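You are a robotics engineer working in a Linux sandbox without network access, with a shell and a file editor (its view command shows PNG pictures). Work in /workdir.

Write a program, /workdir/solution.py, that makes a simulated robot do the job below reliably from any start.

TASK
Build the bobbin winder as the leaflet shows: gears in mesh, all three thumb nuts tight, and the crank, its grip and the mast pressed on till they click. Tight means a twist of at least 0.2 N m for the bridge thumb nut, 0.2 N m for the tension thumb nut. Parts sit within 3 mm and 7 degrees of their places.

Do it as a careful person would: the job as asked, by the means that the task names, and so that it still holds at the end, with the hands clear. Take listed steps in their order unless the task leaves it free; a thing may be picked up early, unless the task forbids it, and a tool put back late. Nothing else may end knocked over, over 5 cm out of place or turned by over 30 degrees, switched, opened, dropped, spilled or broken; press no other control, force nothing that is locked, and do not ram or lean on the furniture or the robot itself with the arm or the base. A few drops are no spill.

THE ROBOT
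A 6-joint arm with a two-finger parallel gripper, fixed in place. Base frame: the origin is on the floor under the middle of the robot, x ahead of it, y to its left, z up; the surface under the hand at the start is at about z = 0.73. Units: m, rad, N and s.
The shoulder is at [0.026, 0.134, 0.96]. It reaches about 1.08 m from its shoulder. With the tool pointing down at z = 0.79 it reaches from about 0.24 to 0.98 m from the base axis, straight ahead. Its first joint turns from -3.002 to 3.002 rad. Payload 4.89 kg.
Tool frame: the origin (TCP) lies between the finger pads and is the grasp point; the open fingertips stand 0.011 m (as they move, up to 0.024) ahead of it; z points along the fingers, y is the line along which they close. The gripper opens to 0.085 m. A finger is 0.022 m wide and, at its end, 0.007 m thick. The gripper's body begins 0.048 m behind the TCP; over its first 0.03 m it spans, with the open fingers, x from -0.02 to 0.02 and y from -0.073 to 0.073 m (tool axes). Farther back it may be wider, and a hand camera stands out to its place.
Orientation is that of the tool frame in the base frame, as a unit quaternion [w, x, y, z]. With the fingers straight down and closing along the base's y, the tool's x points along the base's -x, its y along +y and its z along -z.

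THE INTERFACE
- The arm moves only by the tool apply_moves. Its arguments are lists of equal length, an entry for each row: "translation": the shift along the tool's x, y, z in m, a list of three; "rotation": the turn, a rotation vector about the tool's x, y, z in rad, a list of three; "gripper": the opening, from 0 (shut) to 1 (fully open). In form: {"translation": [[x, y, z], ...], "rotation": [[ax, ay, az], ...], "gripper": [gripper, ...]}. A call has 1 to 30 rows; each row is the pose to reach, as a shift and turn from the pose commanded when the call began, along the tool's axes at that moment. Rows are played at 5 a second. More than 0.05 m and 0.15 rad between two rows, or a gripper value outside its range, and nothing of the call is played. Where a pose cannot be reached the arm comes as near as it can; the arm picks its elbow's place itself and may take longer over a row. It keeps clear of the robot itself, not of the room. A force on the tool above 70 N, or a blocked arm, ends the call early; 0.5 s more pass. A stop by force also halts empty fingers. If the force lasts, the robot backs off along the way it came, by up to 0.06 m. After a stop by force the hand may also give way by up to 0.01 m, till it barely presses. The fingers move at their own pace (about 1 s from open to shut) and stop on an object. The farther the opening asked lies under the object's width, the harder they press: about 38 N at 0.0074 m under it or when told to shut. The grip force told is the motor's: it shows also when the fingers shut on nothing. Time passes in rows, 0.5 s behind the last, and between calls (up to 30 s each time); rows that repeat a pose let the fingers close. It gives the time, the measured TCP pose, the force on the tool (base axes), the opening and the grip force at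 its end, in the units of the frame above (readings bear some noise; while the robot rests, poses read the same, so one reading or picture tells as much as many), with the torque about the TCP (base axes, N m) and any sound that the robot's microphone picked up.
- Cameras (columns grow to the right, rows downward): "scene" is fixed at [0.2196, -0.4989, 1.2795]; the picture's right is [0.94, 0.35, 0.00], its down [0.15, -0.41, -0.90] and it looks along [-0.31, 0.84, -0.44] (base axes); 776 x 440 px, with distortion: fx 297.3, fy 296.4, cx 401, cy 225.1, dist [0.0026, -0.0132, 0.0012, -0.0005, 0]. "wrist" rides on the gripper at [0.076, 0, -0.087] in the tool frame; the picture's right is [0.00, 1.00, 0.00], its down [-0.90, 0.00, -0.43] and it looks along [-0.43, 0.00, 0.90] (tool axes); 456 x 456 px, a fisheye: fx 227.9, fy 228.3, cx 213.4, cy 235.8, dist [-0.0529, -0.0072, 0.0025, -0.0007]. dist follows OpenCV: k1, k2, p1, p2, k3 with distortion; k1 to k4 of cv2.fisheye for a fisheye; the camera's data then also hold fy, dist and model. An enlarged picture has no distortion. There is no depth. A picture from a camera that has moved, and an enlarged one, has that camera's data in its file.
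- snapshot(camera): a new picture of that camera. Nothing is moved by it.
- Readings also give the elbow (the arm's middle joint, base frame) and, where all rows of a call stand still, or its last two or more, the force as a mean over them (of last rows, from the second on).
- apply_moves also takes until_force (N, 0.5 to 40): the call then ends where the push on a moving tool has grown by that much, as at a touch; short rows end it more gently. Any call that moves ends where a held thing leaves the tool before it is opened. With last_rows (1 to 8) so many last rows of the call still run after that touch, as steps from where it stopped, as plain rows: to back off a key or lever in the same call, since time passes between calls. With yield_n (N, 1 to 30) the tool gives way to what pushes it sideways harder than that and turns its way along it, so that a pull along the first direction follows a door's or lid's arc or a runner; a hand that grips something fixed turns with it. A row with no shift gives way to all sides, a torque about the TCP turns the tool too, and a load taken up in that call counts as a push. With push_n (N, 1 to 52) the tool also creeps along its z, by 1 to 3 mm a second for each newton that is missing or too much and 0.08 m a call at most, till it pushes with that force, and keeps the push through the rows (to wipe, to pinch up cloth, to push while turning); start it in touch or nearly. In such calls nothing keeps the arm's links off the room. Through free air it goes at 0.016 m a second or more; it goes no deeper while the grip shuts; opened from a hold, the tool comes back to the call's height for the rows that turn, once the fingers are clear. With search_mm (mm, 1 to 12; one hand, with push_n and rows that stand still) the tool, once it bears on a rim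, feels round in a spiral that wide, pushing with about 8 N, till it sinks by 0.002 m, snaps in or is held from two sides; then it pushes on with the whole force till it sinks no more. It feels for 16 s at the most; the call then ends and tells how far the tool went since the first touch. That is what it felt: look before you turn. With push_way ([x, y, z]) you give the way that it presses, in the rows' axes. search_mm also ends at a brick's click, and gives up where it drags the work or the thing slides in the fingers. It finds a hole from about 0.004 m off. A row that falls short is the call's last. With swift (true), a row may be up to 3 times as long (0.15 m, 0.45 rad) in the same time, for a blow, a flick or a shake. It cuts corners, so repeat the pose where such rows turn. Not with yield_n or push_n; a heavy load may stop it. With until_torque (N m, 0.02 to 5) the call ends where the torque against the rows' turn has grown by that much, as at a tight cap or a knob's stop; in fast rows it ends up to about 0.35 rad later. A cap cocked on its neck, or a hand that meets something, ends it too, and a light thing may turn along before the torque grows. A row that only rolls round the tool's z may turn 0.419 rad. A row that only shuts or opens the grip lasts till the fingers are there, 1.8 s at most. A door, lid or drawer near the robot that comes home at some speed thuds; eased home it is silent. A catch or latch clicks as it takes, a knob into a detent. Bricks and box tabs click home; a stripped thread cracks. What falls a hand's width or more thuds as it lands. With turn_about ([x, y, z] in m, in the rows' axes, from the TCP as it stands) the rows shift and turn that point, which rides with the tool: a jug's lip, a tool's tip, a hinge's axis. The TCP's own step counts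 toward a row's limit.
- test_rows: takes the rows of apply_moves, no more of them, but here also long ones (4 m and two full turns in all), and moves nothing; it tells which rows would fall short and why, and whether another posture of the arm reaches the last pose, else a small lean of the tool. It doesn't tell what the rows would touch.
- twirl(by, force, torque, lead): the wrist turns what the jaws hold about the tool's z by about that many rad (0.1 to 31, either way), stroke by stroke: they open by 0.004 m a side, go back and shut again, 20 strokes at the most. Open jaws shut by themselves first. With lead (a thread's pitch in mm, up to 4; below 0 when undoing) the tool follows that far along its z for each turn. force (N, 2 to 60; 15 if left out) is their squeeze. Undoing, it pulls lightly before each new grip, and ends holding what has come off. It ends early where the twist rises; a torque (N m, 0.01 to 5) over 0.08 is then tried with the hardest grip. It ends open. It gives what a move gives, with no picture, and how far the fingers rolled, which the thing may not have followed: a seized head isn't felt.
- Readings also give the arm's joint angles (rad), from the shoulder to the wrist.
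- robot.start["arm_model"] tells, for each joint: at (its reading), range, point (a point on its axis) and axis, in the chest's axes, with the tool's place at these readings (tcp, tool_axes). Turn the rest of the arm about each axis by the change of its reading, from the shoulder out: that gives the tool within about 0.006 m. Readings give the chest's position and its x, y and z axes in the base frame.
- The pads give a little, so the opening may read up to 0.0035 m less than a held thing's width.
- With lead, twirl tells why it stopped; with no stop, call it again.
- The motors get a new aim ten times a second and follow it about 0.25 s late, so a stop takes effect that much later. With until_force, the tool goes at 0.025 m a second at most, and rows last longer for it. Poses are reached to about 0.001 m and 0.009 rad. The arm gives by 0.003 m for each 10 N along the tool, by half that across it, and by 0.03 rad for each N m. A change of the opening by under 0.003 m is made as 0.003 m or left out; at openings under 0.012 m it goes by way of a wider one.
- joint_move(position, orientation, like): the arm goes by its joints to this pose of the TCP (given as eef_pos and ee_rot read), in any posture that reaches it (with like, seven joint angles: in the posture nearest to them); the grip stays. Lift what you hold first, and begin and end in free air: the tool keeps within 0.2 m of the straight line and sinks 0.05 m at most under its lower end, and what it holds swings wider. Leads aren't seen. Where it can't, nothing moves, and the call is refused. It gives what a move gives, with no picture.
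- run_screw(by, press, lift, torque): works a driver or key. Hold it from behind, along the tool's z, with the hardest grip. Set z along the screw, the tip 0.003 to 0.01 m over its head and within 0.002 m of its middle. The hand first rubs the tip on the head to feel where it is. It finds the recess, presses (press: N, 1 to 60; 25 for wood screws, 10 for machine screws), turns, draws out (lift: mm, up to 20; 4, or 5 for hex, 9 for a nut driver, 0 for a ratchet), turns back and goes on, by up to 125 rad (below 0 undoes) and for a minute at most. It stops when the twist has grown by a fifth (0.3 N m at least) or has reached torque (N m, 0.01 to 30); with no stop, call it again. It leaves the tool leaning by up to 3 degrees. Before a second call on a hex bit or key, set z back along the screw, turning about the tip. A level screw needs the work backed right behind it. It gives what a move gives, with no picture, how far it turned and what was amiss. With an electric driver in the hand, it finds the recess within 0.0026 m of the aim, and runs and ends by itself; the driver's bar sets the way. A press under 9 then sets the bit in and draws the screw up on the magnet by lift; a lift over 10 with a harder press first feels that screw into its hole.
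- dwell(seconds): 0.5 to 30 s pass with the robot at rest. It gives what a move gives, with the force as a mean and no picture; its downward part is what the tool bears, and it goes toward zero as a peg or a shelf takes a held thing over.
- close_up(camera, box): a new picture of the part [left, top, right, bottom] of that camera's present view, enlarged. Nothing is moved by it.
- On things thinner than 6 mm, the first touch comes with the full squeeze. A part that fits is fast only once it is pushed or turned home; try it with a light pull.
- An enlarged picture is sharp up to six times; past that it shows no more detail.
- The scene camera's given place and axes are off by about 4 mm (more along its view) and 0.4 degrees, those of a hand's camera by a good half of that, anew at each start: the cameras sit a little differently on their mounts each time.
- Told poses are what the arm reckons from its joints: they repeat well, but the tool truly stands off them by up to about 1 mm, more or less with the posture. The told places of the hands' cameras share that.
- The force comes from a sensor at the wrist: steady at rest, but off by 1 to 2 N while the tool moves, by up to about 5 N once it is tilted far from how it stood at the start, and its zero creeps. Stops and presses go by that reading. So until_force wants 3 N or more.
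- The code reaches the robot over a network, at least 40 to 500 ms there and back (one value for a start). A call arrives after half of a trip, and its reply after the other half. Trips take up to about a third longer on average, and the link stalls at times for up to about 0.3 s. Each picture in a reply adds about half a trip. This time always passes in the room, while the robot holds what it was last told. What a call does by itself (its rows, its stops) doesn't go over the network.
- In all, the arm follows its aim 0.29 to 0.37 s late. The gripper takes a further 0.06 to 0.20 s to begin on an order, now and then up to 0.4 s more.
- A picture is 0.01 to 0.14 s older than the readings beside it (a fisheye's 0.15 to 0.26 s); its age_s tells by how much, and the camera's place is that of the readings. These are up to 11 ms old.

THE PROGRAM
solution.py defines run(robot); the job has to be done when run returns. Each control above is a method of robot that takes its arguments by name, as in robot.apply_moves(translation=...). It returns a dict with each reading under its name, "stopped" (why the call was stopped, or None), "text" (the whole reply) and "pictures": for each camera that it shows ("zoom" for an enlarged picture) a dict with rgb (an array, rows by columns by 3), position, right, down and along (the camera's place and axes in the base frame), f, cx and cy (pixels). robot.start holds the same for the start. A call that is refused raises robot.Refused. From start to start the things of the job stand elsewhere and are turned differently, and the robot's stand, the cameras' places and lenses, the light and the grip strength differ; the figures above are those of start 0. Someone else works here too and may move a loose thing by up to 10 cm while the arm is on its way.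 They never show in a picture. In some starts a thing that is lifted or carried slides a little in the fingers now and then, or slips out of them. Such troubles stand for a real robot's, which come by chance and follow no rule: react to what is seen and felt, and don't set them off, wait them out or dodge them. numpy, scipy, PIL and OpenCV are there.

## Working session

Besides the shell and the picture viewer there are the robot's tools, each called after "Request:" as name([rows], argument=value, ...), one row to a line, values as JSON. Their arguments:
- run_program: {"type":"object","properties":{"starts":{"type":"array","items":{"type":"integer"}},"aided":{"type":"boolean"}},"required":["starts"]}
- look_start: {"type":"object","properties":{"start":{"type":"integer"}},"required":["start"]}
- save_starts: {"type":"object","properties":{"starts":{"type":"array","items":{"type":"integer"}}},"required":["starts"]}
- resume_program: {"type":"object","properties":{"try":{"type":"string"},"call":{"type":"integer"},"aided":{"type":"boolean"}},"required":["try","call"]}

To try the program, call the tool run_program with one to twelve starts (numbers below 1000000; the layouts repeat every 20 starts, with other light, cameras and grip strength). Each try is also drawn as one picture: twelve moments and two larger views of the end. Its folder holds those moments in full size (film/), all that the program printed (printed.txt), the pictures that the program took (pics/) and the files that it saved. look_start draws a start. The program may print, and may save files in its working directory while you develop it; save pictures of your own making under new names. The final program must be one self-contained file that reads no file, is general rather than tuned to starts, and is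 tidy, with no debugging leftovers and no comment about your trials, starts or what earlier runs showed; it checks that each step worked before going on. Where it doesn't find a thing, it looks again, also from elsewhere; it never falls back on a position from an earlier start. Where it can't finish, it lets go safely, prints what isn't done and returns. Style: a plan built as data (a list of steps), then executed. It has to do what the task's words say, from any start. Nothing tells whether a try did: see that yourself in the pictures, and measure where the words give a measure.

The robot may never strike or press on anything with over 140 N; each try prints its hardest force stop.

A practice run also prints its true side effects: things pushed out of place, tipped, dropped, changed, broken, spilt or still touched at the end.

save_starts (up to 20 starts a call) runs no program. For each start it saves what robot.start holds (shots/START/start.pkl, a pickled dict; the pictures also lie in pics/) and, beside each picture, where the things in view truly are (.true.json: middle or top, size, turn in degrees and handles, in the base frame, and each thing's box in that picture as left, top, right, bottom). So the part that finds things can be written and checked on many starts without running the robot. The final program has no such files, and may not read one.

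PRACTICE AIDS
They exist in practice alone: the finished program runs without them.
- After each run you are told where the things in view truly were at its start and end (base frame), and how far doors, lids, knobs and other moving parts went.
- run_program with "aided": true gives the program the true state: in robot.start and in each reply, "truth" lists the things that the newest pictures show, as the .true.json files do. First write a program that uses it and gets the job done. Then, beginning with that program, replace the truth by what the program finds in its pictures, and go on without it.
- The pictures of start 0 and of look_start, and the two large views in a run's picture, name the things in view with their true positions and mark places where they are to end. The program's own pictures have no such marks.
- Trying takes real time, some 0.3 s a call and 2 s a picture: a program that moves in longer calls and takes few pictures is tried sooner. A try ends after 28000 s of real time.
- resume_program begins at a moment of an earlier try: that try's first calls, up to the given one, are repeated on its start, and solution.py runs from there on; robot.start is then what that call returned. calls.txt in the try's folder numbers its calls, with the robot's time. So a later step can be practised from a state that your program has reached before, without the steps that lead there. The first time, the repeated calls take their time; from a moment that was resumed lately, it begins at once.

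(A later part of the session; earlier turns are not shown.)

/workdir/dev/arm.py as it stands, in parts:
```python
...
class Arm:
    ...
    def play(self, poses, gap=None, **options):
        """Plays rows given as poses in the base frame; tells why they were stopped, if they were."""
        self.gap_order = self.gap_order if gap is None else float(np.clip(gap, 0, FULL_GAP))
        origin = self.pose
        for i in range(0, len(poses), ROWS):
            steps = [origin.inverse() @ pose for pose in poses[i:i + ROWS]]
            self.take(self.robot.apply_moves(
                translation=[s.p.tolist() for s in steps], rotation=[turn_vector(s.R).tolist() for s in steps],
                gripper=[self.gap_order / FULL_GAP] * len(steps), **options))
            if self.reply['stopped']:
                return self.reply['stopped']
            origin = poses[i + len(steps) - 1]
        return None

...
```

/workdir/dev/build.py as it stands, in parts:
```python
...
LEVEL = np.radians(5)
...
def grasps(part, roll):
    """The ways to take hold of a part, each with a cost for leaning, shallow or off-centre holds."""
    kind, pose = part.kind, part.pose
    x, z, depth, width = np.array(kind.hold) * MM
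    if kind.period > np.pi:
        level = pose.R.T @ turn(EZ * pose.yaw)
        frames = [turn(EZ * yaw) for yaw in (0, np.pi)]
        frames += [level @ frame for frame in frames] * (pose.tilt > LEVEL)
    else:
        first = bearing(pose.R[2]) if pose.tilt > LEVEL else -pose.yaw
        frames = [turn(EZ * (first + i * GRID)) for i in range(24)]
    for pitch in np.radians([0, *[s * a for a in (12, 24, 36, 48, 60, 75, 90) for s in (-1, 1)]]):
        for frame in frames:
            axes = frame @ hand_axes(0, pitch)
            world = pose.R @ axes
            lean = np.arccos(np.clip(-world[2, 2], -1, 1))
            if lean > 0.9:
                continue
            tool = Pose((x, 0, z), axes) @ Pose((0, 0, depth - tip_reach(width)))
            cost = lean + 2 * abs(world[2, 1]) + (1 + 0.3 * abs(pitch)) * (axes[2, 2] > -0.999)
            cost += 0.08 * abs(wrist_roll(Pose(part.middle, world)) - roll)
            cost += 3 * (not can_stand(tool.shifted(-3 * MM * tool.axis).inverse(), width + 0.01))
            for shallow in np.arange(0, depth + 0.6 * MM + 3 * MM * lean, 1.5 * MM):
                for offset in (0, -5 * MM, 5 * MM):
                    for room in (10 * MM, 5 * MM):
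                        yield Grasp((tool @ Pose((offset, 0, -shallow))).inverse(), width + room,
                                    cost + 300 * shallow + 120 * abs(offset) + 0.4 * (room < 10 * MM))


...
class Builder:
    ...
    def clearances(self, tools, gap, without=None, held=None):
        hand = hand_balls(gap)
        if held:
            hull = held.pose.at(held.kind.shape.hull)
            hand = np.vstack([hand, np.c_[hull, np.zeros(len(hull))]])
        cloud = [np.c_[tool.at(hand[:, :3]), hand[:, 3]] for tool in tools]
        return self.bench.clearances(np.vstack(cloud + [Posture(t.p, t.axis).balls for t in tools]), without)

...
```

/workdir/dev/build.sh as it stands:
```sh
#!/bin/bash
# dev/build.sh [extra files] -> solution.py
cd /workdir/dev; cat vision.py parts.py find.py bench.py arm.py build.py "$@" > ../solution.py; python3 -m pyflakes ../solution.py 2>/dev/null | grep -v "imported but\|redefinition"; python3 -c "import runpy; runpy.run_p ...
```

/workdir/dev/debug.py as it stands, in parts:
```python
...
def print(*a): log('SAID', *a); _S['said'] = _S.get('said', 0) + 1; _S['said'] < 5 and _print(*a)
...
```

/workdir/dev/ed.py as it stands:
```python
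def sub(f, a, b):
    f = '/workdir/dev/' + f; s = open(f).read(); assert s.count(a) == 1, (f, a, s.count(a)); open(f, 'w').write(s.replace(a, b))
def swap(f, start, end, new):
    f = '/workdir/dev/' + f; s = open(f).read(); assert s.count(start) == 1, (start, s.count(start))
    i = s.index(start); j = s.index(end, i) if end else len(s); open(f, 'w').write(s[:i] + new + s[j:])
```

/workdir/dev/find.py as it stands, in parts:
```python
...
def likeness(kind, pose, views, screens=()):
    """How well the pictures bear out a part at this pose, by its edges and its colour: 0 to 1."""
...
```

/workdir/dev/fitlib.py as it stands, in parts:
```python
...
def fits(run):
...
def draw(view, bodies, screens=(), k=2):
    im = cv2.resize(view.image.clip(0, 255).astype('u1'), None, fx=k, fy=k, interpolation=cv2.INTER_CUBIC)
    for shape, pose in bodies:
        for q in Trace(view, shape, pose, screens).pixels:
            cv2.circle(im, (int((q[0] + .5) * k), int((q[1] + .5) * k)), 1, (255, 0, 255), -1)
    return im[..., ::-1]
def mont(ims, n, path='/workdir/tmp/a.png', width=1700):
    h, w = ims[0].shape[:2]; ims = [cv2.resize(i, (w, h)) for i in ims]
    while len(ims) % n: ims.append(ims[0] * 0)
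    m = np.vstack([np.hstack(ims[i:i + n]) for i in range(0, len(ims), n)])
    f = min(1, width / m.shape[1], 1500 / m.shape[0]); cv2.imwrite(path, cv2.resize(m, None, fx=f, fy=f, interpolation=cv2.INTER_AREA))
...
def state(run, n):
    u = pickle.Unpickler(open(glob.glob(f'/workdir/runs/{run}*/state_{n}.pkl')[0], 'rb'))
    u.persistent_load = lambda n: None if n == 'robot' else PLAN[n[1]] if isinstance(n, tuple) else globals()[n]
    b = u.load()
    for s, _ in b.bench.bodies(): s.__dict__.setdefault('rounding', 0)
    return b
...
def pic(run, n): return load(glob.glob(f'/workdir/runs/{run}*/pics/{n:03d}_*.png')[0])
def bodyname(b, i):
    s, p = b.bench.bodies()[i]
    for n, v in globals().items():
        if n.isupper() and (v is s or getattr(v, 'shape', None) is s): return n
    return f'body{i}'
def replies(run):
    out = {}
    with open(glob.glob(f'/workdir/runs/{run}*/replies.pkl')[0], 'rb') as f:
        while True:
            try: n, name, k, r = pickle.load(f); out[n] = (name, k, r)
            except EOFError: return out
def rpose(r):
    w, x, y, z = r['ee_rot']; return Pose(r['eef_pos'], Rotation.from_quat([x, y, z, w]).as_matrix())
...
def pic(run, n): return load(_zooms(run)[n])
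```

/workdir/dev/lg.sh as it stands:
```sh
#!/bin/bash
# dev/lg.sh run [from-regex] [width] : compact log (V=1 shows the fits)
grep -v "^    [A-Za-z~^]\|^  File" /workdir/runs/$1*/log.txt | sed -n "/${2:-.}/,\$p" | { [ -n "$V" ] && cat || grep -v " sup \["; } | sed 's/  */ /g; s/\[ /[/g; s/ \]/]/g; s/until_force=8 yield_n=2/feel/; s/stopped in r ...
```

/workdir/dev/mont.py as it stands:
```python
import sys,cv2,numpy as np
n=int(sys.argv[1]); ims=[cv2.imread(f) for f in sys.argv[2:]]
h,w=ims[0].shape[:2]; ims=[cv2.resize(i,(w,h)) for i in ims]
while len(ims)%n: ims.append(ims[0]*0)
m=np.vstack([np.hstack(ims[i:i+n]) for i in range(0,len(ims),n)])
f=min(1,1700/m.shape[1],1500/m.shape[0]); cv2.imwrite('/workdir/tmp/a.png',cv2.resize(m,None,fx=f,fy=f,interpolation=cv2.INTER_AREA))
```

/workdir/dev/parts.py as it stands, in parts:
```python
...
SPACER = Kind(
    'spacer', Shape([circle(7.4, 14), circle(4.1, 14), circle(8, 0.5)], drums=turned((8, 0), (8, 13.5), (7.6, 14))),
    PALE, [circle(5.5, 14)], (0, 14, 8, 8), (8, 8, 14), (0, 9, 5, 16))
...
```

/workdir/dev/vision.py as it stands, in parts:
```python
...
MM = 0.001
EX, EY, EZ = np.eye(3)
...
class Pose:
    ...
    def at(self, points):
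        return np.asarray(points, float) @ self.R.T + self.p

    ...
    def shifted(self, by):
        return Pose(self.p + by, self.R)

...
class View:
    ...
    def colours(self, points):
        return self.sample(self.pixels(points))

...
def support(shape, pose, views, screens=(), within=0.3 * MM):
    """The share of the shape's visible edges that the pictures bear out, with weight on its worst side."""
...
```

View /workdir/start0/pics/000_scene.png

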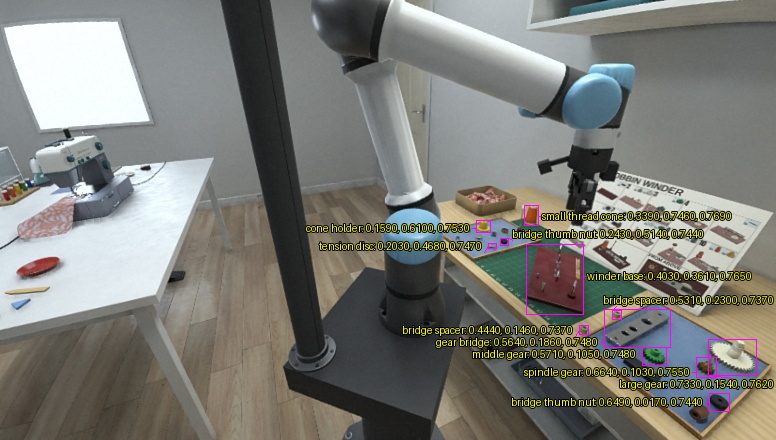

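Request:
run_program(starts=[27,28,29,30,31,32,33,34])

```text
start 27: the program ran to its end; ended at 243 s after 126 calls; force stops 0; side effects: none; picture: runs/023_start27/film.png
truly, at the start (base frame, m): winder base middle [0.457, 0.39, 0.765], turned 68.0 degrees; large gear middle [0.72, 0.253, 0.762], turned 52.0 degrees; middle gear middle [0.659, 0.199, 0.748], turned -44.0 degrees; spindle gear middle [0.751, 0.153, 0.755], turned -32.0 degrees; bridge spacer middle [0.609, 0.162, 0.744], turned -44.0 degrees; bridge spacer middle [0.649, 0.123, 0.744], turned -44.0 degrees; gear bridge middle [0.604, 0.237, 0.748], turned 46.0 degrees; bare steel bobbin middle [0.17, 0.525, 0.743], turned 25.0 degrees; tension disc middle [0.196, 0.556, 0.747], turned -45.0 degrees; tension disc middle [0.247, 0.506, 0.747], turned -45.0 degrees; tension felt middle [0.145, 0.607, 0.747], turned -45.0 degrees; tension spring middle [0.327, 0.597, 0.744], turned 27.0 degrees; cone holder middle [0.25, 0.675, 0.753], turned -3.0 degrees; small thread cone middle [0.409, 0.749, 0.769], turned -2.0 degrees; bridge thumb nut middle [0.695, 0.142, 0.744], turned 136.0 degrees; bridge thumb nut middle [0.26, 0.56, 0.744], turned 73.0 degrees
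truly, at the end (base frame, m): winder base middle [0.457, 0.39, 0.765], turned 68.0 degrees; large gear middle [0.483, 0.456, 0.772], turned 68.0 degrees; middle gear middle [0.463, 0.406, 0.758], turned -72.0 degrees; spindle gear middle [0.452, 0.378, 0.765], turned 9.0 degrees; bridge spacer middle [0.504, 0.508, 0.753], turned 5.0 degrees; bridge spacer middle [0.44, 0.347, 0.753], turned -50.0 degrees; gear bridge middle [0.604, 0.237, 0.748], turned 46.0 degrees; bare steel bobbin middle [0.17, 0.525, 0.743], turned 25.0 degrees; tension disc middle [0.196, 0.556, 0.747], turned -45.0 degrees; tension disc middle [0.247, 0.506, 0.747], turned -45.0 degrees; tension felt middle [0.145, 0.607, 0.747], turned -45.0 degrees; tension spring middle [0.327, 0.597, 0.744], turned 27.0 degrees; cone holder middle [0.25, 0.675, 0.753], turned -3.0 degrees; small thread cone middle [0.409, 0.749, 0.769], turned -2.0 degrees; bridge thumb nut middle [0.695, 0.142, 0.744], turned 136.0 degrees; bridge thumb nut middle [0.26, 0.56, 0.744], turned 73.0 degrees
~~~~~~~~~~~~~~~~~~~~~~~~~~~~~~~^~~~~~~~~~~~~~~~~~~~~
TypeError: can't multiply sequence by non-int of type 'numpy.bool'

start 28: the program ran to its end; ended at 366 s after 194 calls; force stops 0; side effects: none; picture: runs/023_start28/film.png
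truly, at the start (base frame, m): winder base middle [0.542, 0.369, 0.765], turned -118.0 degrees; large gear middle [0.858, 0.247, 0.762], turned -72.0 degrees; middle gear middle [0.765, 0.225, 0.748], turned -49.0 degrees; spindle gear middle [0.837, 0.138, 0.755], turned -106.0 degrees; bridge spacer middle [0.585, 0.149, 0.737], turned 25.0 degrees; gear bridge middle [0.713, 0.266, 0.748], turned 41.0 degrees; bare steel bobbin middle [0.18, 0.595, 0.743], turned 164.0 degrees; tension disc middle [0.302, 0.592, 0.747], turned -45.0 degrees; tension disc middle [0.353, 0.541, 0.747], turned -45.0 degrees; tension felt middle [0.251, 0.643, 0.747], turned -45.0 degrees; tension spring middle [0.346, 0.762, 0.744], turned -90.0 degrees; cone holder middle [0.308, 0.682, 0.753], turned -45.0 degrees; small thread cone middle [0.536, 0.725, 0.769], turned 44.0 degrees; bridge thumb nut middle [0.785, 0.109, 0.744], turned -49.0 degrees; bridge thumb nut middle [0.187, 0.54, 0.74], turned -154.0 degrees; winder crank middle [0.692, 0.147, 0.75], turned -136.0 degrees
truly, at the end (base frame, m): winder base middle [0.542, 0.369, 0.765], turned -118.0 degrees; large gear middle [0.508, 0.305, 0.772], turned -38.0 degrees; middle gear middle [0.533, 0.353, 0.758], turned -78.0 degrees; spindle gear middle [0.547, 0.38, 0.765], turned -87.0 degrees; bridge spacer middle [0.563, 0.409, 0.753], turned 49.0 degrees; bridge spacer middle [0.753, 0.175, 0.744], turned 49.0 degrees; gear bridge middle [0.713, 0.266, 0.748], turned 41.0 degrees; bare steel bobbin middle [0.18, 0.595, 0.743], turned 164.0 degrees; tension disc middle [0.302, 0.592, 0.747], turned -45.0 degrees; tension disc middle [0.353, 0.541, 0.747], turned -45.0 degrees; tension felt middle [0.251, 0.643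, 0.747], turned -45.0 degrees; tension spring middle [0.346, 0.762, 0.744], turned -90.0 degrees; cone holder middle [0.308, 0.682, 0.753], turned -45.0 degrees; small thread cone middle [0.536, 0.725, 0.769], turned 44.0 degrees; bridge thumb nut middle [0.785, 0.109, 0.744], turned -49.0 degrees; bridge thumb nut middle [0.187, 0.54, 0.74], turned -154.0 degrees
right spacer: the fingers cannot get at the spacer
right spacer: the fingers cannot get at the spacer
right spacer: the fingers cannot get at the spacer
right spacer: the fingers cannot get at the spacer

start 29: the program ran to its end; ended at 223 s after 124 calls; force stops 0; side effects: none; picture: runs/023_start29/film.png
truly, at the start (base frame, m): winder base middle [0.41, 0.504, 0.765], turned -28.0 degrees; large gear middle [0.714, 0.276, 0.762], turned 0.0 degrees; middle gear middle [0.6, 0.255, 0.748], turned -47.0 degrees; spindle gear middle [0.644, 0.208, 0.755], turned -47.0 degrees; bridge spacer middle [0.548, 0.22, 0.744], turned -47.0 degrees; bridge spacer middle [0.438, 0.219, 0.744], turned 41.0 degrees; gear bridge middle [0.547, 0.295, 0.748], turned 43.0 degrees; bare steel bobbin middle [0.035, 0.631, 0.743], turned 171.0 degrees; tension disc middle [0.125, 0.627, 0.747], turned -45.0 degrees; tension disc middle [0.176, 0.576, 0.747], turned -45.0 degrees; tension felt middle [0.074, 0.678, 0.747], turned -45.0 degrees; tension spring middle [0.181, 0.853, 0.737], turned 166.0 degrees; cone holder middle [0.131, 0.718, 0.753], turned -45.0 degrees; small thread cone middle [0.317, 0.814, 0.769], turned -71.0 degrees; bridge thumb nut middle [0.602, 0.099, 0.744], turned -141.0 degrees; bridge thumb nut middle [0.103, 0.581, 0.744], turned 108.0 degrees
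truly, at the end (base frame, m): winder base middle [0.41, 0.504, 0.765], turned -28.0 degrees; large gear middle [0.473, 0.469, 0.772], turned 63.0 degrees; middle gear middle [0.425, 0.495, 0.758], turned -48.0 degrees; spindle gear middle [0.399, 0.509, 0.765], turned 36.0 degrees; bridge spacer middle [0.37, 0.526, 0.753], turned -33.0 degrees; bridge spacer middle [0.522, 0.442, 0.753], turned -36.0 degrees; gear bridge middle [0.547, 0.295, 0.748], turned 43.0 degrees; bare steel bobbin middle [0.035, 0.631, 0.743], turned 171.0 degrees; tension disc middle [0.125, 0.627, 0.747], turned -45.0 degrees; tension disc middle [0.176, 0.576, 0.747], turned -45.0 degrees; tension felt middle [0.074, 0.678, 0.747], turned -45.0 degrees; tension spring middle [0.181, 0.853, 0.737], turned 166.0 degrees; cone holder middle [0.131, 0.718, 0.753], turned -45.0 degrees; small thread cone middle [0.317, 0.814, 0.769], turned -71.0 degrees; bridge thumb nut middle [0.602, 0.099, 0.744], turned -141.0 degrees; bridge thumb nut middle [0.103, 0.581, 0.744], turned 108.0 degrees
~~~~~~~~~~~~~~~~~~~~~~~~~~~~~~~^~~~~~~~~~~~~~~~~~~~~
TypeError: can't multiply sequence by non-int of type 'numpy.bool'

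start 30: the program ran to its end; ended at 214 s after 122 calls; force stops 0; side effects: none; picture: runs/023_start30/film.png
truly, at the start (base frame, m): winder base middle [0.365, 0.525, 0.765], turned -133.0 degrees; large gear middle [0.694, 0.33, 0.762], turned -41.0 degrees; middle gear middle [0.642, 0.264, 0.748], turned 4.0 degrees; spindle gear middle [0.686, 0.207, 0.755], turned -111.0 degrees; bridge spacer middle [0.572, 0.239, 0.744], turned -41.0 degrees; bridge spacer middle [0.602, 0.219, 0.744], turned 120.0 degrees; gear bridge middle [0.563, 0.314, 0.748], turned 49.0 degrees; bare steel bobbin middle [0.01, 0.628, 0.736], turned 117.0 degrees; tension disc middle [0.161, 0.663, 0.747], turned -45.0 degrees; tension disc middle [0.211, 0.612, 0.747], turned -45.0 degrees; tension felt middle [0.11, 0.713, 0.747], turned -45.0 degrees; tension spring middle [0.264, 0.721, 0.744], turned 148.0 degrees; cone holder middle [0.197, 0.736, 0.753], turned -111.0 degrees; small thread cone middle [0.37, 0.888, 0.769], turned -84.0 degrees; bridge thumb nut middle [0.656, 0.167, 0.744], turned -41.0 degrees; bridge thumb nut middle [0.164, 0.564, 0.744], turned -45.0 degrees
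truly, at the end (base frame, m): winder base middle [0.365, 0.525, 0.765], turned -133.0 degrees; large gear middle [0.317, 0.473, 0.772], turned -43.0 degrees; middle gear middle [0.353, 0.512, 0.758], turned -13.0 degrees; spindle gear middle [0.374, 0.534, 0.765], turned -73.0 degrees; bridge spacer middle [0.396, 0.559, 0.753], turned 32.0 degrees; bridge spacer middle [0.278, 0.431, 0.753], turned 111.0 degrees; gear bridge middle [0.563, 0.314, 0.748], turned 49.0 degrees; tension disc middle [0.161, 0.663, 0.747], turned -45.0 degrees; tension disc middle [0.211, 0.612, 0.747], turned -45.0 degrees; tension spring middle [0.264, 0.721, 0.744], turned 148.0 degrees; cone holder middle [0.197, 0.736, 0.753], turned -111.0 degrees; small thread cone middle [0.37, 0.888, 0.769], turned -84.0 degrees; bridge thumb nut middle [0.656, 0.167, 0.744], turned -41.0 degrees; bridge thumb nut middle [0.164, 0.564, 0.744], turned -45.0 degrees; winder crank middle [0.546, 0.168, 0.75], turned 135.0 degrees; crank grip middle [0.609, 0.126, 0.751], turned -41.0 degrees
~~~~~~~~~~~~~~~~~~~~~~~~~~~~~~~^~~~~~~~~~~~~~~~~~~~~
TypeError: can't multiply sequence by non-int of type 'numpy.bool'

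start 31: the program ran to its end; ended at 222 s after 122 calls; force stops 0; side effects: none; picture: runs/023_start31/film.png
truly, at the start (base frame, m): winder base middle [0.311, 0.415, 0.765], turned -136.0 degrees; large gear middle [0.662, 0.221, 0.762], turned -45.0 degrees; middle gear middle [0.602, 0.145, 0.748], turned 130.0 degrees; spindle gear middle [0.724, 0.166, 0.755], turned -37.0 degrees; bridge spacer middle [0.438, 0.219, 0.737], turned 92.0 degrees; bridge spacer middle [0.529, 0.155, 0.744], turned 18.0 degrees; gear bridge middle [0.53, 0.213, 0.748], turned 45.0 degrees; bare steel bobbin middle [0.091, 0.476, 0.743], turned -73.0 degrees; tension disc middle [0.125, 0.556, 0.747], turned -45.0 degrees; tension disc middle [0.176, 0.506, 0.747], turned -45.0 degrees; tension felt middle [0.074, 0.607, 0.747], turned -45.0 degrees; tension spring middle [0.193, 0.607, 0.744], turned 4.0 degrees; cone holder middle [0.164, 0.677, 0.753], turned -148.0 degrees; small thread cone middle [0.288, 0.757, 0.769], turned -110.0 degrees; bridge thumb nut middle [0.627, 0.098, 0.744], turned -111.0 degrees; bridge thumb nut middle [0.113, 0.443, 0.744], turned 42.0 degrees
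truly, at the end (base frame, m): winder base middle [0.311, 0.415, 0.765], turned -136.0 degrees; large gear middle [0.26, 0.365, 0.772], turned -46.0 degrees; middle gear middle [0.298, 0.402, 0.758], turned 124.0 degrees; spindle gear middle [0.32, 0.423, 0.765], turned -16.0 degrees; bridge spacer middle [0.344, 0.446, 0.753], turned 179.0 degrees; bridge spacer middle [0.219, 0.326, 0.753], turned 108.0 degrees; gear bridge middle [0.53, 0.213, 0.748], turned 45.0 degrees; bare steel bobbin middle [0.091, 0.476, 0.743], turned -73.0 degrees; tension disc middle [0.125, 0.556, 0.747], turned -45.0 degrees; tension disc middle [0.176, 0.506, 0.747], turned -45.0 degrees; tension felt middle [0.074, 0.607, 0.747], turned -45.0 degrees; tension spring middle [0.193, 0.607, 0.744], turned 4.0 degrees; cone holder middle [0.164, 0.677, 0.753], turned -148.0 degrees; small thread cone middle [0.288, 0.757, 0.769], turned -110.0 degrees; bridge thumb nut middle [0.627, 0.098, 0.744], turned -111.0 degrees; bridge thumb nut middle [0.113, 0.443, 0.744], turned 42.0 degrees
~~~~~~~~~~~~~~~~~~~~~~~~~~~~~~~^~~~~~~~~~~~~~~~~~~~~
TypeError: can't multiply sequence by non-int of type 'numpy.bool'

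start 32: the program ran to its end; ended at 309 s after 134 calls; force stops 0; side effects: none; picture: runs/023_start32/film.png
truly, at the start (base frame, m): winder base middle [0.363, 0.376, 0.765], turned 54.0 degrees; large gear middle [0.664, 0.226, 0.762], turned 176.0 degrees; middle gear middle [0.548, 0.218, 0.748], turned -45.0 degrees; spindle gear middle [0.593, 0.173, 0.755], turned -45.0 degrees; bridge spacer middle [0.41, 0.108, 0.737], turned 127.0 degrees; bridge spacer middle [0.377, 0.177, 0.744], turned -170.0 degrees; gear bridge middle [0.493, 0.257, 0.748], turned 45.0 degrees; bare steel bobbin middle [0.042, 0.544, 0.743], turned -45.0 degrees; tension disc middle [0.09, 0.592, 0.747], turned -45.0 degrees; tension disc middle [0.141, 0.541, 0.747], turned -45.0 degrees; tension felt middle [0.039, 0.643, 0.747], turned -45.0 degrees; tension spring middle [0.199, 0.604, 0.744], turned 128.0 degrees; cone holder middle [0.095, 0.682, 0.753], turned -45.0 degrees; small thread cone middle [0.222, 0.78, 0.769], turned 95.0 degrees; bridge thumb nut middle [0.575, 0.104, 0.744], turned -45.0 degrees; bridge thumb nut middle [0.141, 0.613, 0.744], turned -32.0 degrees
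truly, at the end (base frame, m): winder base middle [0.363, 0.376, 0.765], turned 54.0 degrees; large gear middle [0.406, 0.434, 0.772], turned -126.0 degrees; middle gear middle [0.374, 0.39, 0.758], turned -106.0 degrees; spindle gear middle [0.356, 0.366, 0.765], turned -6.0 degrees; bridge spacer middle [0.336, 0.339, 0.753], turned 135.0 degrees; bridge spacer middle [0.438, 0.479, 0.753], turned -161.0 degrees; gear bridge middle [0.493, 0.257, 0.748], turned 45.0 degrees; bare steel bobbin middle [0.042, 0.544, 0.743], turned -45.0 degrees; tension disc middle [0.09, 0.592, 0.747], turned -45.0 degrees; tension disc middle [0.141, 0.541, 0.747], turned -45.0 degrees; tension felt middle [0.039, 0.643, 0.747], turned -45.0 degrees; tension spring middle [0.199, 0.604, 0.744], turned 128.0 degrees; cone holder middle [0.095, 0.682, 0.753], turned -45.0 degrees; small thread cone middle [0.222, 0.78, 0.769], turned 95.0 degrees; bridge thumb nut middle [0.575, 0.104, 0.744], turned -45.0 degrees; bridge thumb nut middle [0.141, 0.613, 0.744], turned -32.0 degrees
left spacer: the fingers met something on their way to the spacer
left spacer: the fingers met something on their way to the spacer
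~~~~~~~~~~~~~~~~~~~~~~~~~~~~~~~^~~~~~~~~~~~~~~~~~~~~
TypeError: can't multiply sequence by non-int of type 'numpy.bool'

start 33: the program ran to its end; ended at 204 s after 122 calls; force stops 0; side effects: none; picture: runs/023_start33/film.png
truly, at the start (base frame, m): winder base middle [0.41, 0.463, 0.765], turned 43.0 degrees; large gear middle [0.739, 0.315, 0.762], turned -72.0 degrees; middle gear middle [0.474, 0.257, 0.741], turned -98.0 degrees; spindle gear middle [0.683, 0.162, 0.755], turned 142.0 degrees; bridge spacer middle [0.637, 0.251, 0.744], turned 119.0 degrees; bridge spacer middle [0.648, 0.178, 0.744], turned -44.0 degrees; gear bridge middle [0.602, 0.292, 0.748], turned 46.0 degrees; bare steel bobbin middle [0.254, 0.862, 0.736], turned -158.0 degrees; tension disc middle [0.191, 0.615, 0.747], turned -46.0 degrees; tension disc middle [0.241, 0.563, 0.747], turned -46.0 degrees; tension felt middle [0.141, 0.667, 0.747], turned -46.0 degrees; tension spring middle [0.089, 0.623, 0.744], turned -32.0 degrees; cone holder middle [0.202, 0.719, 0.753], turned -11.0 degrees; small thread cone middle [0.414, 0.738, 0.769], turned -76.0 degrees; bridge thumb nut middle [0.79, 0.239, 0.744], turned 58.0 degrees; bridge thumb nut middle [0.193, 0.517, 0.744], turned -46.0 degrees
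truly, at the end (base frame, m): winder base middle [0.41, 0.463, 0.765], turned 43.0 degrees; large gear middle [0.463, 0.512, 0.772], turned -47.0 degrees; middle gear middle [0.423, 0.475, 0.758], turned -177.0 degrees; spindle gear middle [0.402, 0.454, 0.765], turned 164.0 degrees; bridge spacer middle [0.504, 0.55, 0.753], turned 111.0 degrees; bridge spacer middle [0.377, 0.432, 0.753], turned -44.0 degrees; gear bridge middle [0.602, 0.292, 0.748], turned 46.0 degrees; bare steel bobbin middle [0.254, 0.862, 0.736], turned -158.0 degrees; tension disc middle [0.191, 0.615, 0.747], turned -46.0 degrees; tension disc middle [0.241, 0.563, 0.747], turned -46.0 degrees; tension felt middle [0.141, 0.667, 0.747], turned -46.0 degrees; tension spring middle [0.089, 0.623, 0.744], turned -32.0 degrees; cone holder middle [0.202, 0.719, 0.753], turned -11.0 degrees; small thread cone middle [0.414, 0.738, 0.769], turned -76.0 degrees; bridge thumb nut middle [0.79, 0.239, 0.744], turned 58.0 degrees; bridge thumb nut middle [0.193, 0.517, 0.744], turned -46.0 degrees
~~~~~~~~~~~~~~~~~~~~~~~~~~~~~~~^~~~~~~~~~~~~~~~~~~~~
TypeError: can't multiply sequence by non-int of type 'numpy.bool'

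start 34: the program ran to its end; ended at 247 s after 122 calls; force stops 0; side effects: none; picture: runs/023_start34/film.png
truly, at the start (base frame, m): winder base middle [0.426, 0.55, 0.765], turned 21.0 degrees; large gear middle [0.742, 0.368, 0.762], turned -44.0 degrees; middle gear middle [0.636, 0.278, 0.748], turned -83.0 degrees; spindle gear middle [0.802, 0.312, 0.755], turned -25.0 degrees; bridge spacer middle [0.568, 0.419, 0.737], turned -31.0 degrees; bridge spacer middle [0.458, 0.275, 0.737], turned 111.0 degrees; gear bridge middle [0.611, 0.359, 0.748], turned 46.0 degrees; bare steel bobbin middle [0.124, 0.673, 0.743], turned 1.0 degrees; tension disc middle [0.196, 0.698, 0.747], turned -45.0 degrees; tension disc middle [0.247, 0.647, 0.747], turned -45.0 degrees; tension felt middle [0.145, 0.749, 0.747], turned -45.0 degrees; tension spring middle [0.175, 0.774, 0.744], turned -9.0 degrees; cone holder middle [0.254, 0.757, 0.753], turned 66.0 degrees; small thread cone middle [0.406, 0.89, 0.769], turned -99.0 degrees; bridge thumb nut middle [0.722, 0.282, 0.744], turned -130.0 degrees; bridge thumb nut middle [0.161, 0.603, 0.744], turned -62.0 degrees
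truly, at the end (base frame, m): winder base middle [0.426, 0.55, 0.765], turned 21.0 degrees; large gear middle [0.494, 0.575, 0.772], turned 20.0 degrees; middle gear middle [0.443, 0.556, 0.758], turned 1.0 degrees; spindle gear middle [0.415, 0.545, 0.765], turned 21.0 degrees; bridge spacer middle [0.384, 0.533, 0.753], turned 49.0 degrees; bridge spacer middle [0.546, 0.595, 0.753], turned 125.0 degrees; gear bridge middle [0.611, 0.359, 0.748], turned 46.0 degrees; tension disc middle [0.247, 0.647, 0.747], turned -45.0 degrees; cone holder middle [0.254, 0.757, 0.753], turned 66.0 degrees; small thread cone middle [0.406, 0.89, 0.769], turned -99.0 degrees; bridge thumb nut middle [0.722, 0.282, 0.744], turned -130.0 degrees; bridge thumb nut middle [0.161, 0.603, 0.744], turned -62.0 degrees; winder crank middle [0.585, 0.229, 0.75], turned -44.0 degrees; crank grip middle [0.621, 0.188, 0.747], turned 144.0 degrees; thread mast middle [0.334, 0.78, 0.798], turned -45.0 degrees; gear tray middle [0.667, 0.305, 0.737], turned -44.0 degrees
~~~~~~~~~~~~~~~~~~~~~~~~~~~~~~~^~~~~~~~~~~~~~~~~~~~~
TypeError: can't multiply sequence by non-int of type 'numpy.bool'
```

```bash
cd /workdir; cat > tmp/e.py <<'E'
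exec(open('/workdir/dev/ed.py').read())
sub('build.py', "        frames += [level @ frame for frame in frames] * (pose.tilt > LEVEL)\n", "        if pose.tilt > LEVEL:\n            frames += [level @ frame for frame in frames]\n")
E
python3 tmp/e.py; dev/build.sh debug.py; grep -n "\] \* (" dev/{vision,parts,find,bench,arm,build}.py; dev/lg.sh 023_start28 "== left spacer" 200 | head -60; echo; dev/lg.sh 023_start32 "== left spacer" 200 | head -50
```

```text
dev/vision.py:116:        image = np.minimum(picture['rgb'] * (glare + (1 - glare) * np.array(balance)), 255)
dev/vision.py:281:                below, above = ((rays * np.cross(tangents, EZ)).sum(1) - rays[:, 2] * (r1 - r0) / (z1 - z0)
dev/vision.py:360:        self.normal = self.along[:, ::-1] * (1, -1)
dev/vision.py:426:    score = (seen[..., 0] * (n[:, 0] ** 2 - n[:, 1] ** 2) + seen[..., 1] * 2 * n[:, 0] * n[:, 1]).mean(1)
dev/find.py:87:        return [(turn(EZ * (yaw + a)), 0.0) for a in (0, np.pi)] * (not toppled)
dev/arm.py:160:        stopped = self.play(rows + [ways[-1][-1]] * (rest if rows else 1), gap)
== left spacer #89 t=142.8 real 175
 grasp [583.82 149.12 730.] yaw 7.1 tilt 0.0 sc 0.50 cost 0.75 gap 26 pitch 0 roll 0.76 [0. 0. 27.92]
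 measured True [583.89 149.07 730.] yaw 7.1 tilt 0.0 sc 0.76
 #97 t 156.3 z 758.3 gap 14.8 gf 40.6 F [0.3 -0.7 0.4] Tz 0.02 
 held [0.22 0.14 28.42] tilt 0.4 yaw -141.7 sc 0.88
 held [0.21 0.15 28.41] tilt 0.4 yaw -141.7 sc 0.76
 #103 feel t 169.1 z 776.2 gap 14.8 gf 40.7 F [0. -0.1 0.2] Tz 0.02 
 #104 feel t 170.4 z 774.2 gap 14.8 gf 41.2 F [-1.2 -1.4 7.5] Tz 0.03 
 left -0.22 side [0.49 -0.61]
 #105 t 172.3 z 774.2 gap 25.8 gf 0.1 F [-0.1 -0.3 0.4] Tz 0.03 
 height 0.22 yaw 150.0
== right spacer #107 t=173.8 real 203
stock bridge 0.82; cone holder 0.89; thread mast 0.69; bobbin 0.87; tension disc 0.80; tension disc 0.72; spring 0.75; thread cone 0.47; black thumb nut 0.61; felt 0.63; brass thumb nut 0.59; crank 0.
stock bridge 0.82; cone holder 0.89; thread mast 0.69; bobbin 0.87; tension disc 0.80; tension disc 0.72; spring 0.75; thread cone 0.47; black thumb nut 0.61; felt 0.63; brass thumb nut 0.59; crank 0.
stock bridge 0.82; cone holder 0.89; thread mast 0.69; bobbin 0.87; tension disc 0.80; tension disc 0.72; spring 0.75; thread cone 0.47; black thumb nut 0.61; felt 0.63; brass thumb nut 0.59; crank 0.
 grasp [482.88 336.7 764.62] yaw -149.7 tilt 86.6 sc 0.19 cost 3.11 gap 26 pitch 60 roll 0.51 [-7.79 -0. 23.42]
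 measured False [486.33 336.96 777.76] yaw 113.7 tilt 90.5 sc 0.05
 grasp [463.62 323.25 764.92] yaw -81.3 tilt 89.6 sc 0.05 cost 3.33 gap 26 pitch 60 roll 2.67 [-2.79 0. 23.42]
 measured False [463.5 322.99 764.] yaw -65.1 tilt 89.3 sc 0.15
stock bridge 0.82; cone holder 0.89; thread mast 0.69; bobbin 0.87; tension disc 0.80; tension disc 0.72; spring 0.75; thread cone 0.47; black thumb nut 0.61; felt 0.63; brass thumb nut 0.59; crank 0.
 grasp [466. 326.68 765.39] yaw 73.3 tilt 92.6 sc 0.18 cost 3.42 gap 26 pitch 60 roll 2.51 [-2.79 0. 23.42]
 measured False [466.23 326.57 768.02] yaw 76.3 tilt 93.3 sc 0.40
 grasp [466.98 330.54 773.97] yaw 50.8 tilt 86.9 sc 0.40 cost 1.97 gap 26 pitch 60 roll 2.49 [-7.79 -0. 23.42]
 measured False [466.59 329.99 772.28] yaw 52.5 tilt 87.0 sc 0.15
stock bridge 0.82; cone holder 0.89; thread mast 0.69; bobbin 0.87; tension disc 0.80; tension disc 0.72; spring 0.75; thread cone 0.47; black thumb nut 0.61; felt 0.63; brass thumb nut 0.59; crank 0.
SAID right spacer: the fingers cannot get at the spacer
== right spacer #178 t=268.9 real 304
SAID right spacer: the fingers cannot get at the spacer
== right spacer #181 t=288.3 real 329
SAID right spacer: the fingers cannot get at the spacer
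== right spacer #184 t=307.1 real 353
SAID right spacer: the fingers cannot get at the spacer
== right spacer #187 t=325.9 real 377
SAID right spacer: the fingers cannot get at the spacer
== right spacer #190 t=345.4 real 402
SAID right spacer: the fingers cannot get at the spacer
SAID Not done: right spacer, bridge, left thumb nut, right thumb nut, crank, crank grip, felt, lower disc, upper disc, spring, tension thumb nut, cone holder, thread cone, bobbin, thread mast
end real 428

== left spacer #88 t=165.2 real 168
 grasp [409.76 108.98 730.] yaw -0.2 tilt 0.1 sc 0.57 cost 3.12 gap 26 pitch 0 roll 2.43 [0. 0. 32.42]
 measured True [409.61 108.64 730.] yaw -0.2 tilt 0.0 sc 0.72
 #93 until_force=6 t 192.9 z 765.3 gap 26.0 gf 0.1 F [0.4 -0.4 0.7] Tz -0.02 STOP: touch 
SAID left spacer: the fingers met something on their way to the spacer
== left spacer #94 t=194.8 real 200
 grasp [409.78 108.53 730.] yaw -0.2 tilt 0.0 sc 0.72 cost 3.30 gap 26 pitch 0 roll -0.71 [0. 0. 32.42]
 measured True [409.8 108.33 730.01] yaw -0.2 tilt 0.0 sc 0.81
 #99 until_force=6 t 224.5 z 763.7 gap 26.5 gf 0.0 F [0.1 -0.2 0.8] Tz -0.02 STOP: touch 
SAID left spacer: the fingers met something on their way to the spacer
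== left spacer #100 t=226.3 real 235
 grasp [409.76 108.36 730.01] yaw -0.2 tilt 0.0 sc 0.81 cost 2.68 gap 21 pitch 0 roll 0.87 [-5. 0. 27.92]
 measured True [409.62 108.52 730.66] yaw -0.2 tilt 0.5 sc 0.73
 #106 t 248.0 z 758.8 gap 15.6 gf 41.4 F [0.3 -0.2 0.7] Tz -0.01 
 held [-5.04 0.03 28.07] tilt 0.3 yaw -134.6 sc 0.88
 held [-5.11 0.02 28.17] tilt 0.3 yaw -134.7 sc 0.81
 #112 feel t 263.2 z 776.3 gap 15.6 gf 41.6 F [0.2 -0.6 0.2] Tz -0.01 
 #113 feel t 264.8 z 774.7 gap 15.6 gf 41.5 F [-0.7 -1.5 7.4] Tz 0.02 
 left 0.56 side [-0.42 -0.12]
 #114 t 266.9 z 774.7 gap 20.3 gf 0.0 F [0.6 -0.7 0.] Tz 0.0 
 height 0.90 yaw -45.0
== right spacer #116 t=268.7 real 274
 grasp [377.01 177.48 737.] yaw 0.9 tilt 0.2 sc 0.54 cost 1.43 gap 26 pitch 0 roll 0.65 [0. 0. 29.42]
 measured True [377.01 177.71 737.] yaw 0.9 tilt 0.0 sc 0.70
 #122 t 282.8 z 766.3 gap 15.6 gf 41.3 F [0.1 -0.3 -0.2] Tz -0.01 
 held [-0.14 -0.05 29.32] tilt 0.1 yaw -135.9 sc 0.83
 held [-0.16 -0.06 29.32] tilt 0.1 yaw -135.9 sc 0.78
 #128 feel t 298.1 z 777.2 gap 15.6 gf 41.7 F [0.4 -0.5 0.3] Tz -0.01 
 #129 feel t 299.7 z 775.2 gap 15.6 gf 41.8 F [-1. -1.7 7.4] Tz -0.02 
 left -0.12 side [-0.52 -0.43]
 #130 t 301.8 z 775.2 gap 26.5 gf 0.1 F [0.7 -0.8 0.1] Tz -0.01 
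 height -0.54 yaw -45.0
== bridge #132 t=303.6 real 305
Traceback (most recent call last):
TypeError: can't multiply sequence by non-int of type 'numpy.bool'

SAID ~~~~~~~~~~~~~~~~~~~~~~~~~~~~~~~^~~~~~~~~~~~~~~~~~~~~
TypeError: can't multiply sequence by non-int of type 'numpy.bool'

end real 307
```

```bash
cd /workdir; grep "^stock" runs/023_start28/log.txt | head -3; ls runs/023_start28/o*stock*; grep -o "bridge spacer middle[^;]*" runs/023_start28/*.txt | head; python3 dev/mont.py 2 $(ls runs/023_start28/o*stock* | head -2)
```

```text
stock bridge 0.82; cone holder 0.89; thread mast 0.69; middle gear 0.91; large gear 0.69; spindle gear 0.78; bobbin 0.87; tension disc 0.80; tension disc 0.72; spring 0.75; thread cone 0.47; black thumb nut 0.61; felt 0.63; brass thumb nut 0.59; spacer 0.64; crank 0.42; black thumb nut 0.51^28; spacer 0.50; crank grip 0.36^93 [19]
stock bridge 0.82; cone holder 0.89; thread mast 0.69; bobbin 0.87; tension disc 0.80; tension disc 0.72; spring 0.75; thread cone 0.47; black thumb nut 0.61; felt 0.63; brass thumb nut 0.59; crank 0.42; black thumb nut 0.51^28; crank grip 0.36^93 [14]
stock bridge 0.82; cone holder 0.89; thread mast 0.69; bobbin 0.87; tension disc 0.80; tension disc 0.72; spring 0.75; thread cone 0.47; black thumb nut 0.61; felt 0.63; brass thumb nut 0.59; crank 0.42; black thumb nut 0.51^28; crank grip 0.36^93; spacer 0.17^72 [15]
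runs/023_start28/o001_survey_stock.png
runs/023_start28/o002_survey_stock.png
runs/023_start28/o052_right_spacer_stock.png
runs/023_start28/o053_right_spacer_stock.png
runs/023_start28/o055_right_spacer_stock.png
runs/023_start28/o062_right_spacer_stock.png
runs/023_start28/o069_right_spacer_stock.png
```

```bash
cd /workdir; V=1 dev/lg.sh 023_start28 "== right spacer" 160 | head -14; cat > tmp/c.py <<'E'
exec(open('/workdir/dev/fitlib.py').read())
b = state('023_start28', 107)
for p in b.bench.loose: print(p.kind.name, p.pose.p / MM, round(p.score, 2))
E
python3 tmp/c.py | grep spacer; python3 dev/mont.py 3 runs/023_start28/o001* runs/023_start28/o051* runs/023_start28/o052*
```

```text
== right spacer #107 t=173.8 real 203
stock bridge 0.82; cone holder 0.89; thread mast 0.69; bobbin 0.87; tension disc 0.80; tension disc 0.72; spring 0.75; thread cone 0.47; black thumb nut 0.61; f
stock bridge 0.82; cone holder 0.89; thread mast 0.69; bobbin 0.87; tension disc 0.80; tension disc 0.72; spring 0.75; thread cone 0.47; black thumb nut 0.61; f
 locate o054 d [-1.27 0.17 0.32] rot [2.71 -10.76 0.34] sup [0.11] z 765.0
stock bridge 0.82; cone holder 0.89; thread mast 0.69; bobbin 0.87; tension disc 0.80; tension disc 0.72; spring 0.75; thread cone 0.47; black thumb nut 0.61; f
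 locate o056 d [-0.08 0.54 0.34] rot [-0.5 3.36 -1.56] sup [0.2] z 765.4
 grasp [482.88 336.7 764.62] yaw -149.7 tilt 86.6 sc 0.19 cost 3.11 gap 26 pitch 60 roll 0.51 [-7.79 -0. 23.42]
 measure o057 d [1.01 -0.62 1.27] rot [2.96 -2.57 0.55] sup [0.1, 0.15] z 777.8
 measured False [486.33 336.96 777.76] yaw 113.7 tilt 90.5 sc 0.05
 locate o059 d [-0.16 0.28 -0.46] rot [-1.29 1.17 0.92] sup [0.08] z 777.3
 grasp [463.62 323.25 764.92] yaw -81.3 tilt 89.6 sc 0.05 cost 3.33 gap 26 pitch 60 roll 2.67 [-2.79 0. 23.42]
 measure o060 d [-0.06 -0.2 -0.13] rot [-0.06 -0.34 0.1] sup [0.26, 0.13] z 764.0
 measured False [463.5 322.99 764.] yaw -65.1 tilt 89.3 sc 0.15
stock bridge 0.82; cone holder 0.89; thread mast 0.69; bobbin 0.87; tension disc 0.80; tension disc 0.72; spring 0.75; thread cone 0.47; black thumb nut 0.61; f
```

```bash
cd /workdir; cat > tmp/c.py <<'E'
exec(open('/workdir/dev/fitlib.py').read())
for n in (89, 107):
    b = state('023_start28', n)
    print(n, [(p.kind.name, p.pose.p / MM, round(p.score, 2)) for p in b.bench.loose if p.kind is SPACER])
E
python3 tmp/c.py; ls runs/023_start28/state*; V=1 dev/lg.sh 023_start28 "== left spacer" 160 | head -8; ls runs/023_start28/o04* ; python3 dev/mont.py 2 runs/023_start28/o001* runs/023_start28/o053*
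```

```text
89 [('spacer', array([752.12, 175.66, 737.  ]), 0.64), ('spacer', array([584.35, 149.06, 730.  ]), 0.5)]
107 []
runs/023_start28/state_107.pkl
runs/023_start28/state_178.pkl
runs/023_start28/state_181.pkl
runs/023_start28/state_184.pkl
runs/023_start28/state_187.pkl
runs/023_start28/state_190.pkl
runs/023_start28/state_44.pkl
runs/023_start28/state_59.pkl
runs/023_start28/state_74.pkl
runs/023_start28/state_89.pkl
== left spacer #89 t=142.8 real 175
 locate o039 d [0.47 -0.3 -0.] rot [0. 0. 0.] sup [0.41] z 737.0
 locate o040 d [-0.08 -0.18 0.] rot [0. -0. -0.] sup [0.61] z 730.0
 grasp [583.82 149.12 730.] yaw 7.1 tilt 0.0 sc 0.50 cost 0.75 gap 26 pitch 0 roll 0.76 [0. 0. 27.92]
 measure o041 d [0.11 -0.09 -0.22] rot [-0.16 -0.26 -0.] sup [0.63, 0.75] z 730.0
 measure o043 d [0.07 -0.05 0.] rot [-0. -0. 0.] sup [0.6, 0.75] z 730.0
 measure o045 d [-0.04 0.04 0.] rot [-0. -0. 0.] sup [0.6, 0.76] z 730.0
 measured True [583.89 149.07 730.] yaw 7.1 tilt 0.0 sc 0.76
runs/023_start28/o040_left_spacer_locate.png
runs/023_start28/o041_left_spacer_measure.png
runs/023_start28/o042_left_spacer_measure.png
runs/023_start28/o043_left_spacer_measure.png
runs/023_start28/o044_left_spacer_measure.png
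runs/023_start28/o045_left_spacer_measure.png
runs/023_start28/o046_left_spacer_measure.png
runs/023_start28/o047_left_spacer_fit.png
runs/023_start28/o048_left_spacer_sight_base.png
runs/023_start28/o049_left_spacer_fit.png
```

```bash
cd /workdir; cat > tmp/c.py <<'E'
exec(open('/workdir/dev/fitlib.py').read())
F = fits('023_start28'); d = [f for f in F if f['fn'] == 'o039'][0]
top = d['views'][0]
b = state('023_start28', 89)
part = [p for p in b.bench.loose if p.kind is SPACER][0]
print(likeness(SPACER, d['out'], [top], d['screens']), support(SPACER.shape, d['out'], [top], d['screens']))
pts = d['out'].at(SPACER.skin[0][0]); c = top.colours(pts); print(c.mean(0), cv2.cvtColor(c[None].astype('f4')/255, cv2.COLOR_RGB2HSV)[0].mean(0))
ims = [draw(top, [(SPACER.shape, d['out'])], d['screens']), top.image.astype('u1')[..., ::-1], cv2.imread(glob.glob('/workdir/runs/023_start28/o001*')[0])]
mont(ims, 3)
E
python3 tmp/c.py
```

```text
0.10348851531303878 0.4139540612521551
[74.94 75.26 76.54] [231.33   0.02   0.3 ]
```

View /workdir/tmp/a.png

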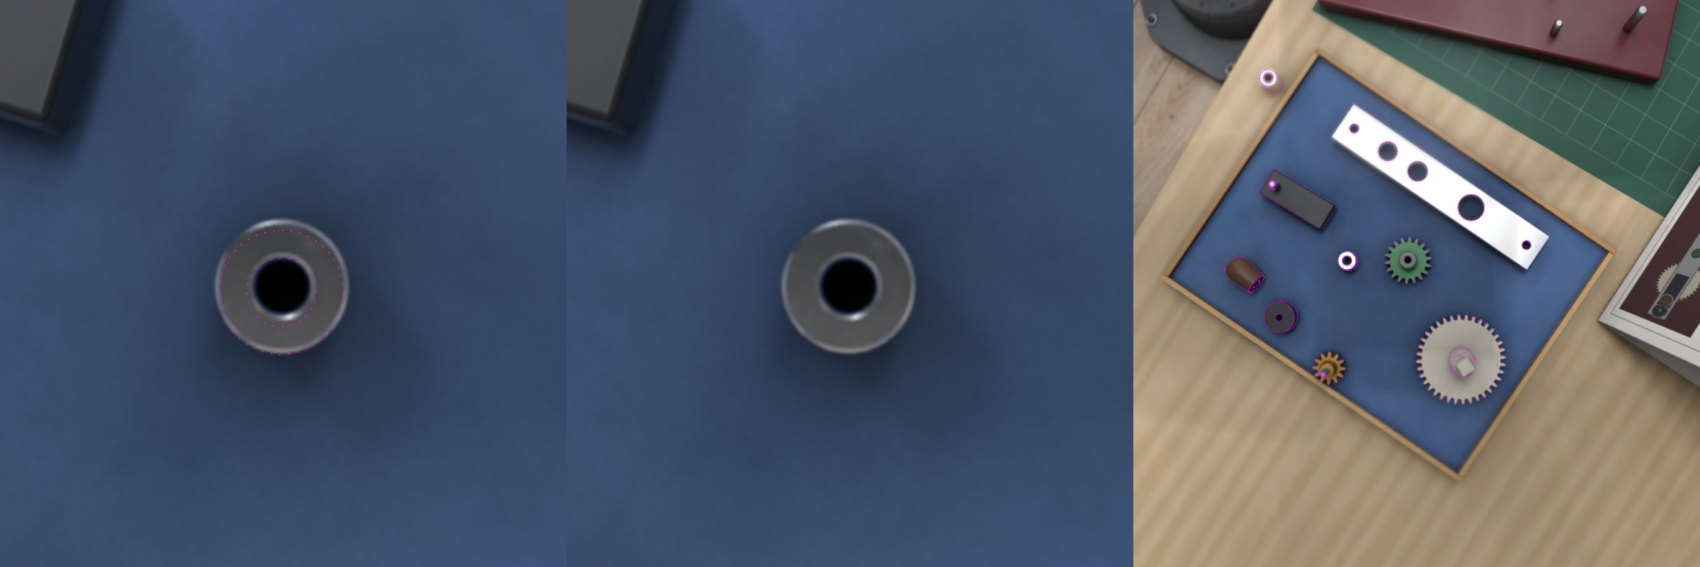

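```bash
cd /workdir; cat > tmp/c.py <<'E'
exec(open('/workdir/dev/fitlib.py').read())
run = '023_start32'
R = replies(run)
for n in (93, 99):
    print(R[n][2]['text'][:600]); print(len(R[n][1]['translation']))
b = state(run, 88)
for p in b.bench.loose:
    if np.linalg.norm(p.pose.p - (0.41, 0.108, 0.73)) < 0.12: print(p.kind.name, p.pose.p / MM, p.score, np.degrees(p.pose.tilt))
for n in (93, 99):
    tool = rpose(R[n][2]); c = b.clearances([tool.shifted(-0.003 * EZ)], 0.026)
    print([(bodyname(b, i), round(c[i] / MM, 1)) for i in np.argsort(c)[:4]])
ims = [pic(run, n)['rgb'][..., ::-1] for n in (90, 92, 96, 98)] + [cv2.imread(glob.glob(f'/workdir/runs/{run}/o001*')[0])]
mont(ims, 3)
E
python3 tmp/c.py
```

```text
clock: 192.9
eef_pos: [0.4098, 0.1078, 0.7653]
ee_rot: [-0.001, 0.925, -0.381, -0.004]
ft_force: [0.4, -0.4, 0.7]
ft_torque: [0.08, 0.02, -0.02]
finger_gap: 0.026
grasp_force: 0.1
joint angles: [-0.079, 0.237, 0.0, 2.534, 2.766, 1.567, -2.438]
elbow: [0.1601, -0.001, 1.3729]
joints allow a turn about the tool's z of: [5.411, -0.524]
chest position: [0.0, 0.0001, 0.9601]
chest axes: [[1.0, 0.0, 0.0], [0.0, 1.0, 0.0], [0.0, 0.0, 1.0]]
stopped in row 9: the force on the tool changed by as much as was asked; the commanded pose now lies on the row's line, as far along as the tool got
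9
clock: 224.5
eef_pos: [0.4099, 0.1084, 0.7637]
ee_rot: [0.0, 0.382, 0.924, 0.001]
ft_force: [0.1, -0.2, 0.8]
ft_torque: [0.05, 0.0, -0.02]
finger_gap: 0.0265
grasp_force: 0.0
joint angles: [-0.077, 0.244, 0.0, 2.538, 2.78, 1.567, 0.707]
elbow: [0.1631, -0.001, 1.372]
joints allow a turn about the tool's z of: [2.269, -3.665]
chest position: [0.0, 0.0001, 0.9601]
chest axes: [[1.0, 0.0, 0.0], [0.0, 1.0, 0.0], [0.0, 0.0, 1.0]]
stopped in row 9: the force on the tool changed by as much as was asked; the commanded pose now lies on the row's line, as far along as the tool got
9
crank [515.84 119.33 737.18] 0.5795136287067344 2.135035697479638
spacer [409.64 107.6  730.  ] 0.5716319342390136 0.06768341884873834
spacer [376.53 176.7  737.  ] 0.5436242900228598 0.1794179035274763
[('body3', np.float64(-0.2)), ('body4', np.float64(1.4)), ('SPACER', np.float64(4.8)), ('BENCH_TOP', np.float64(8.4))]
[('body4', np.float64(-0.0)), ('body3', np.float64(0.3)), ('SPACER', np.float64(4.2)), ('BENCH_TOP', np.float64(6.9))]
```

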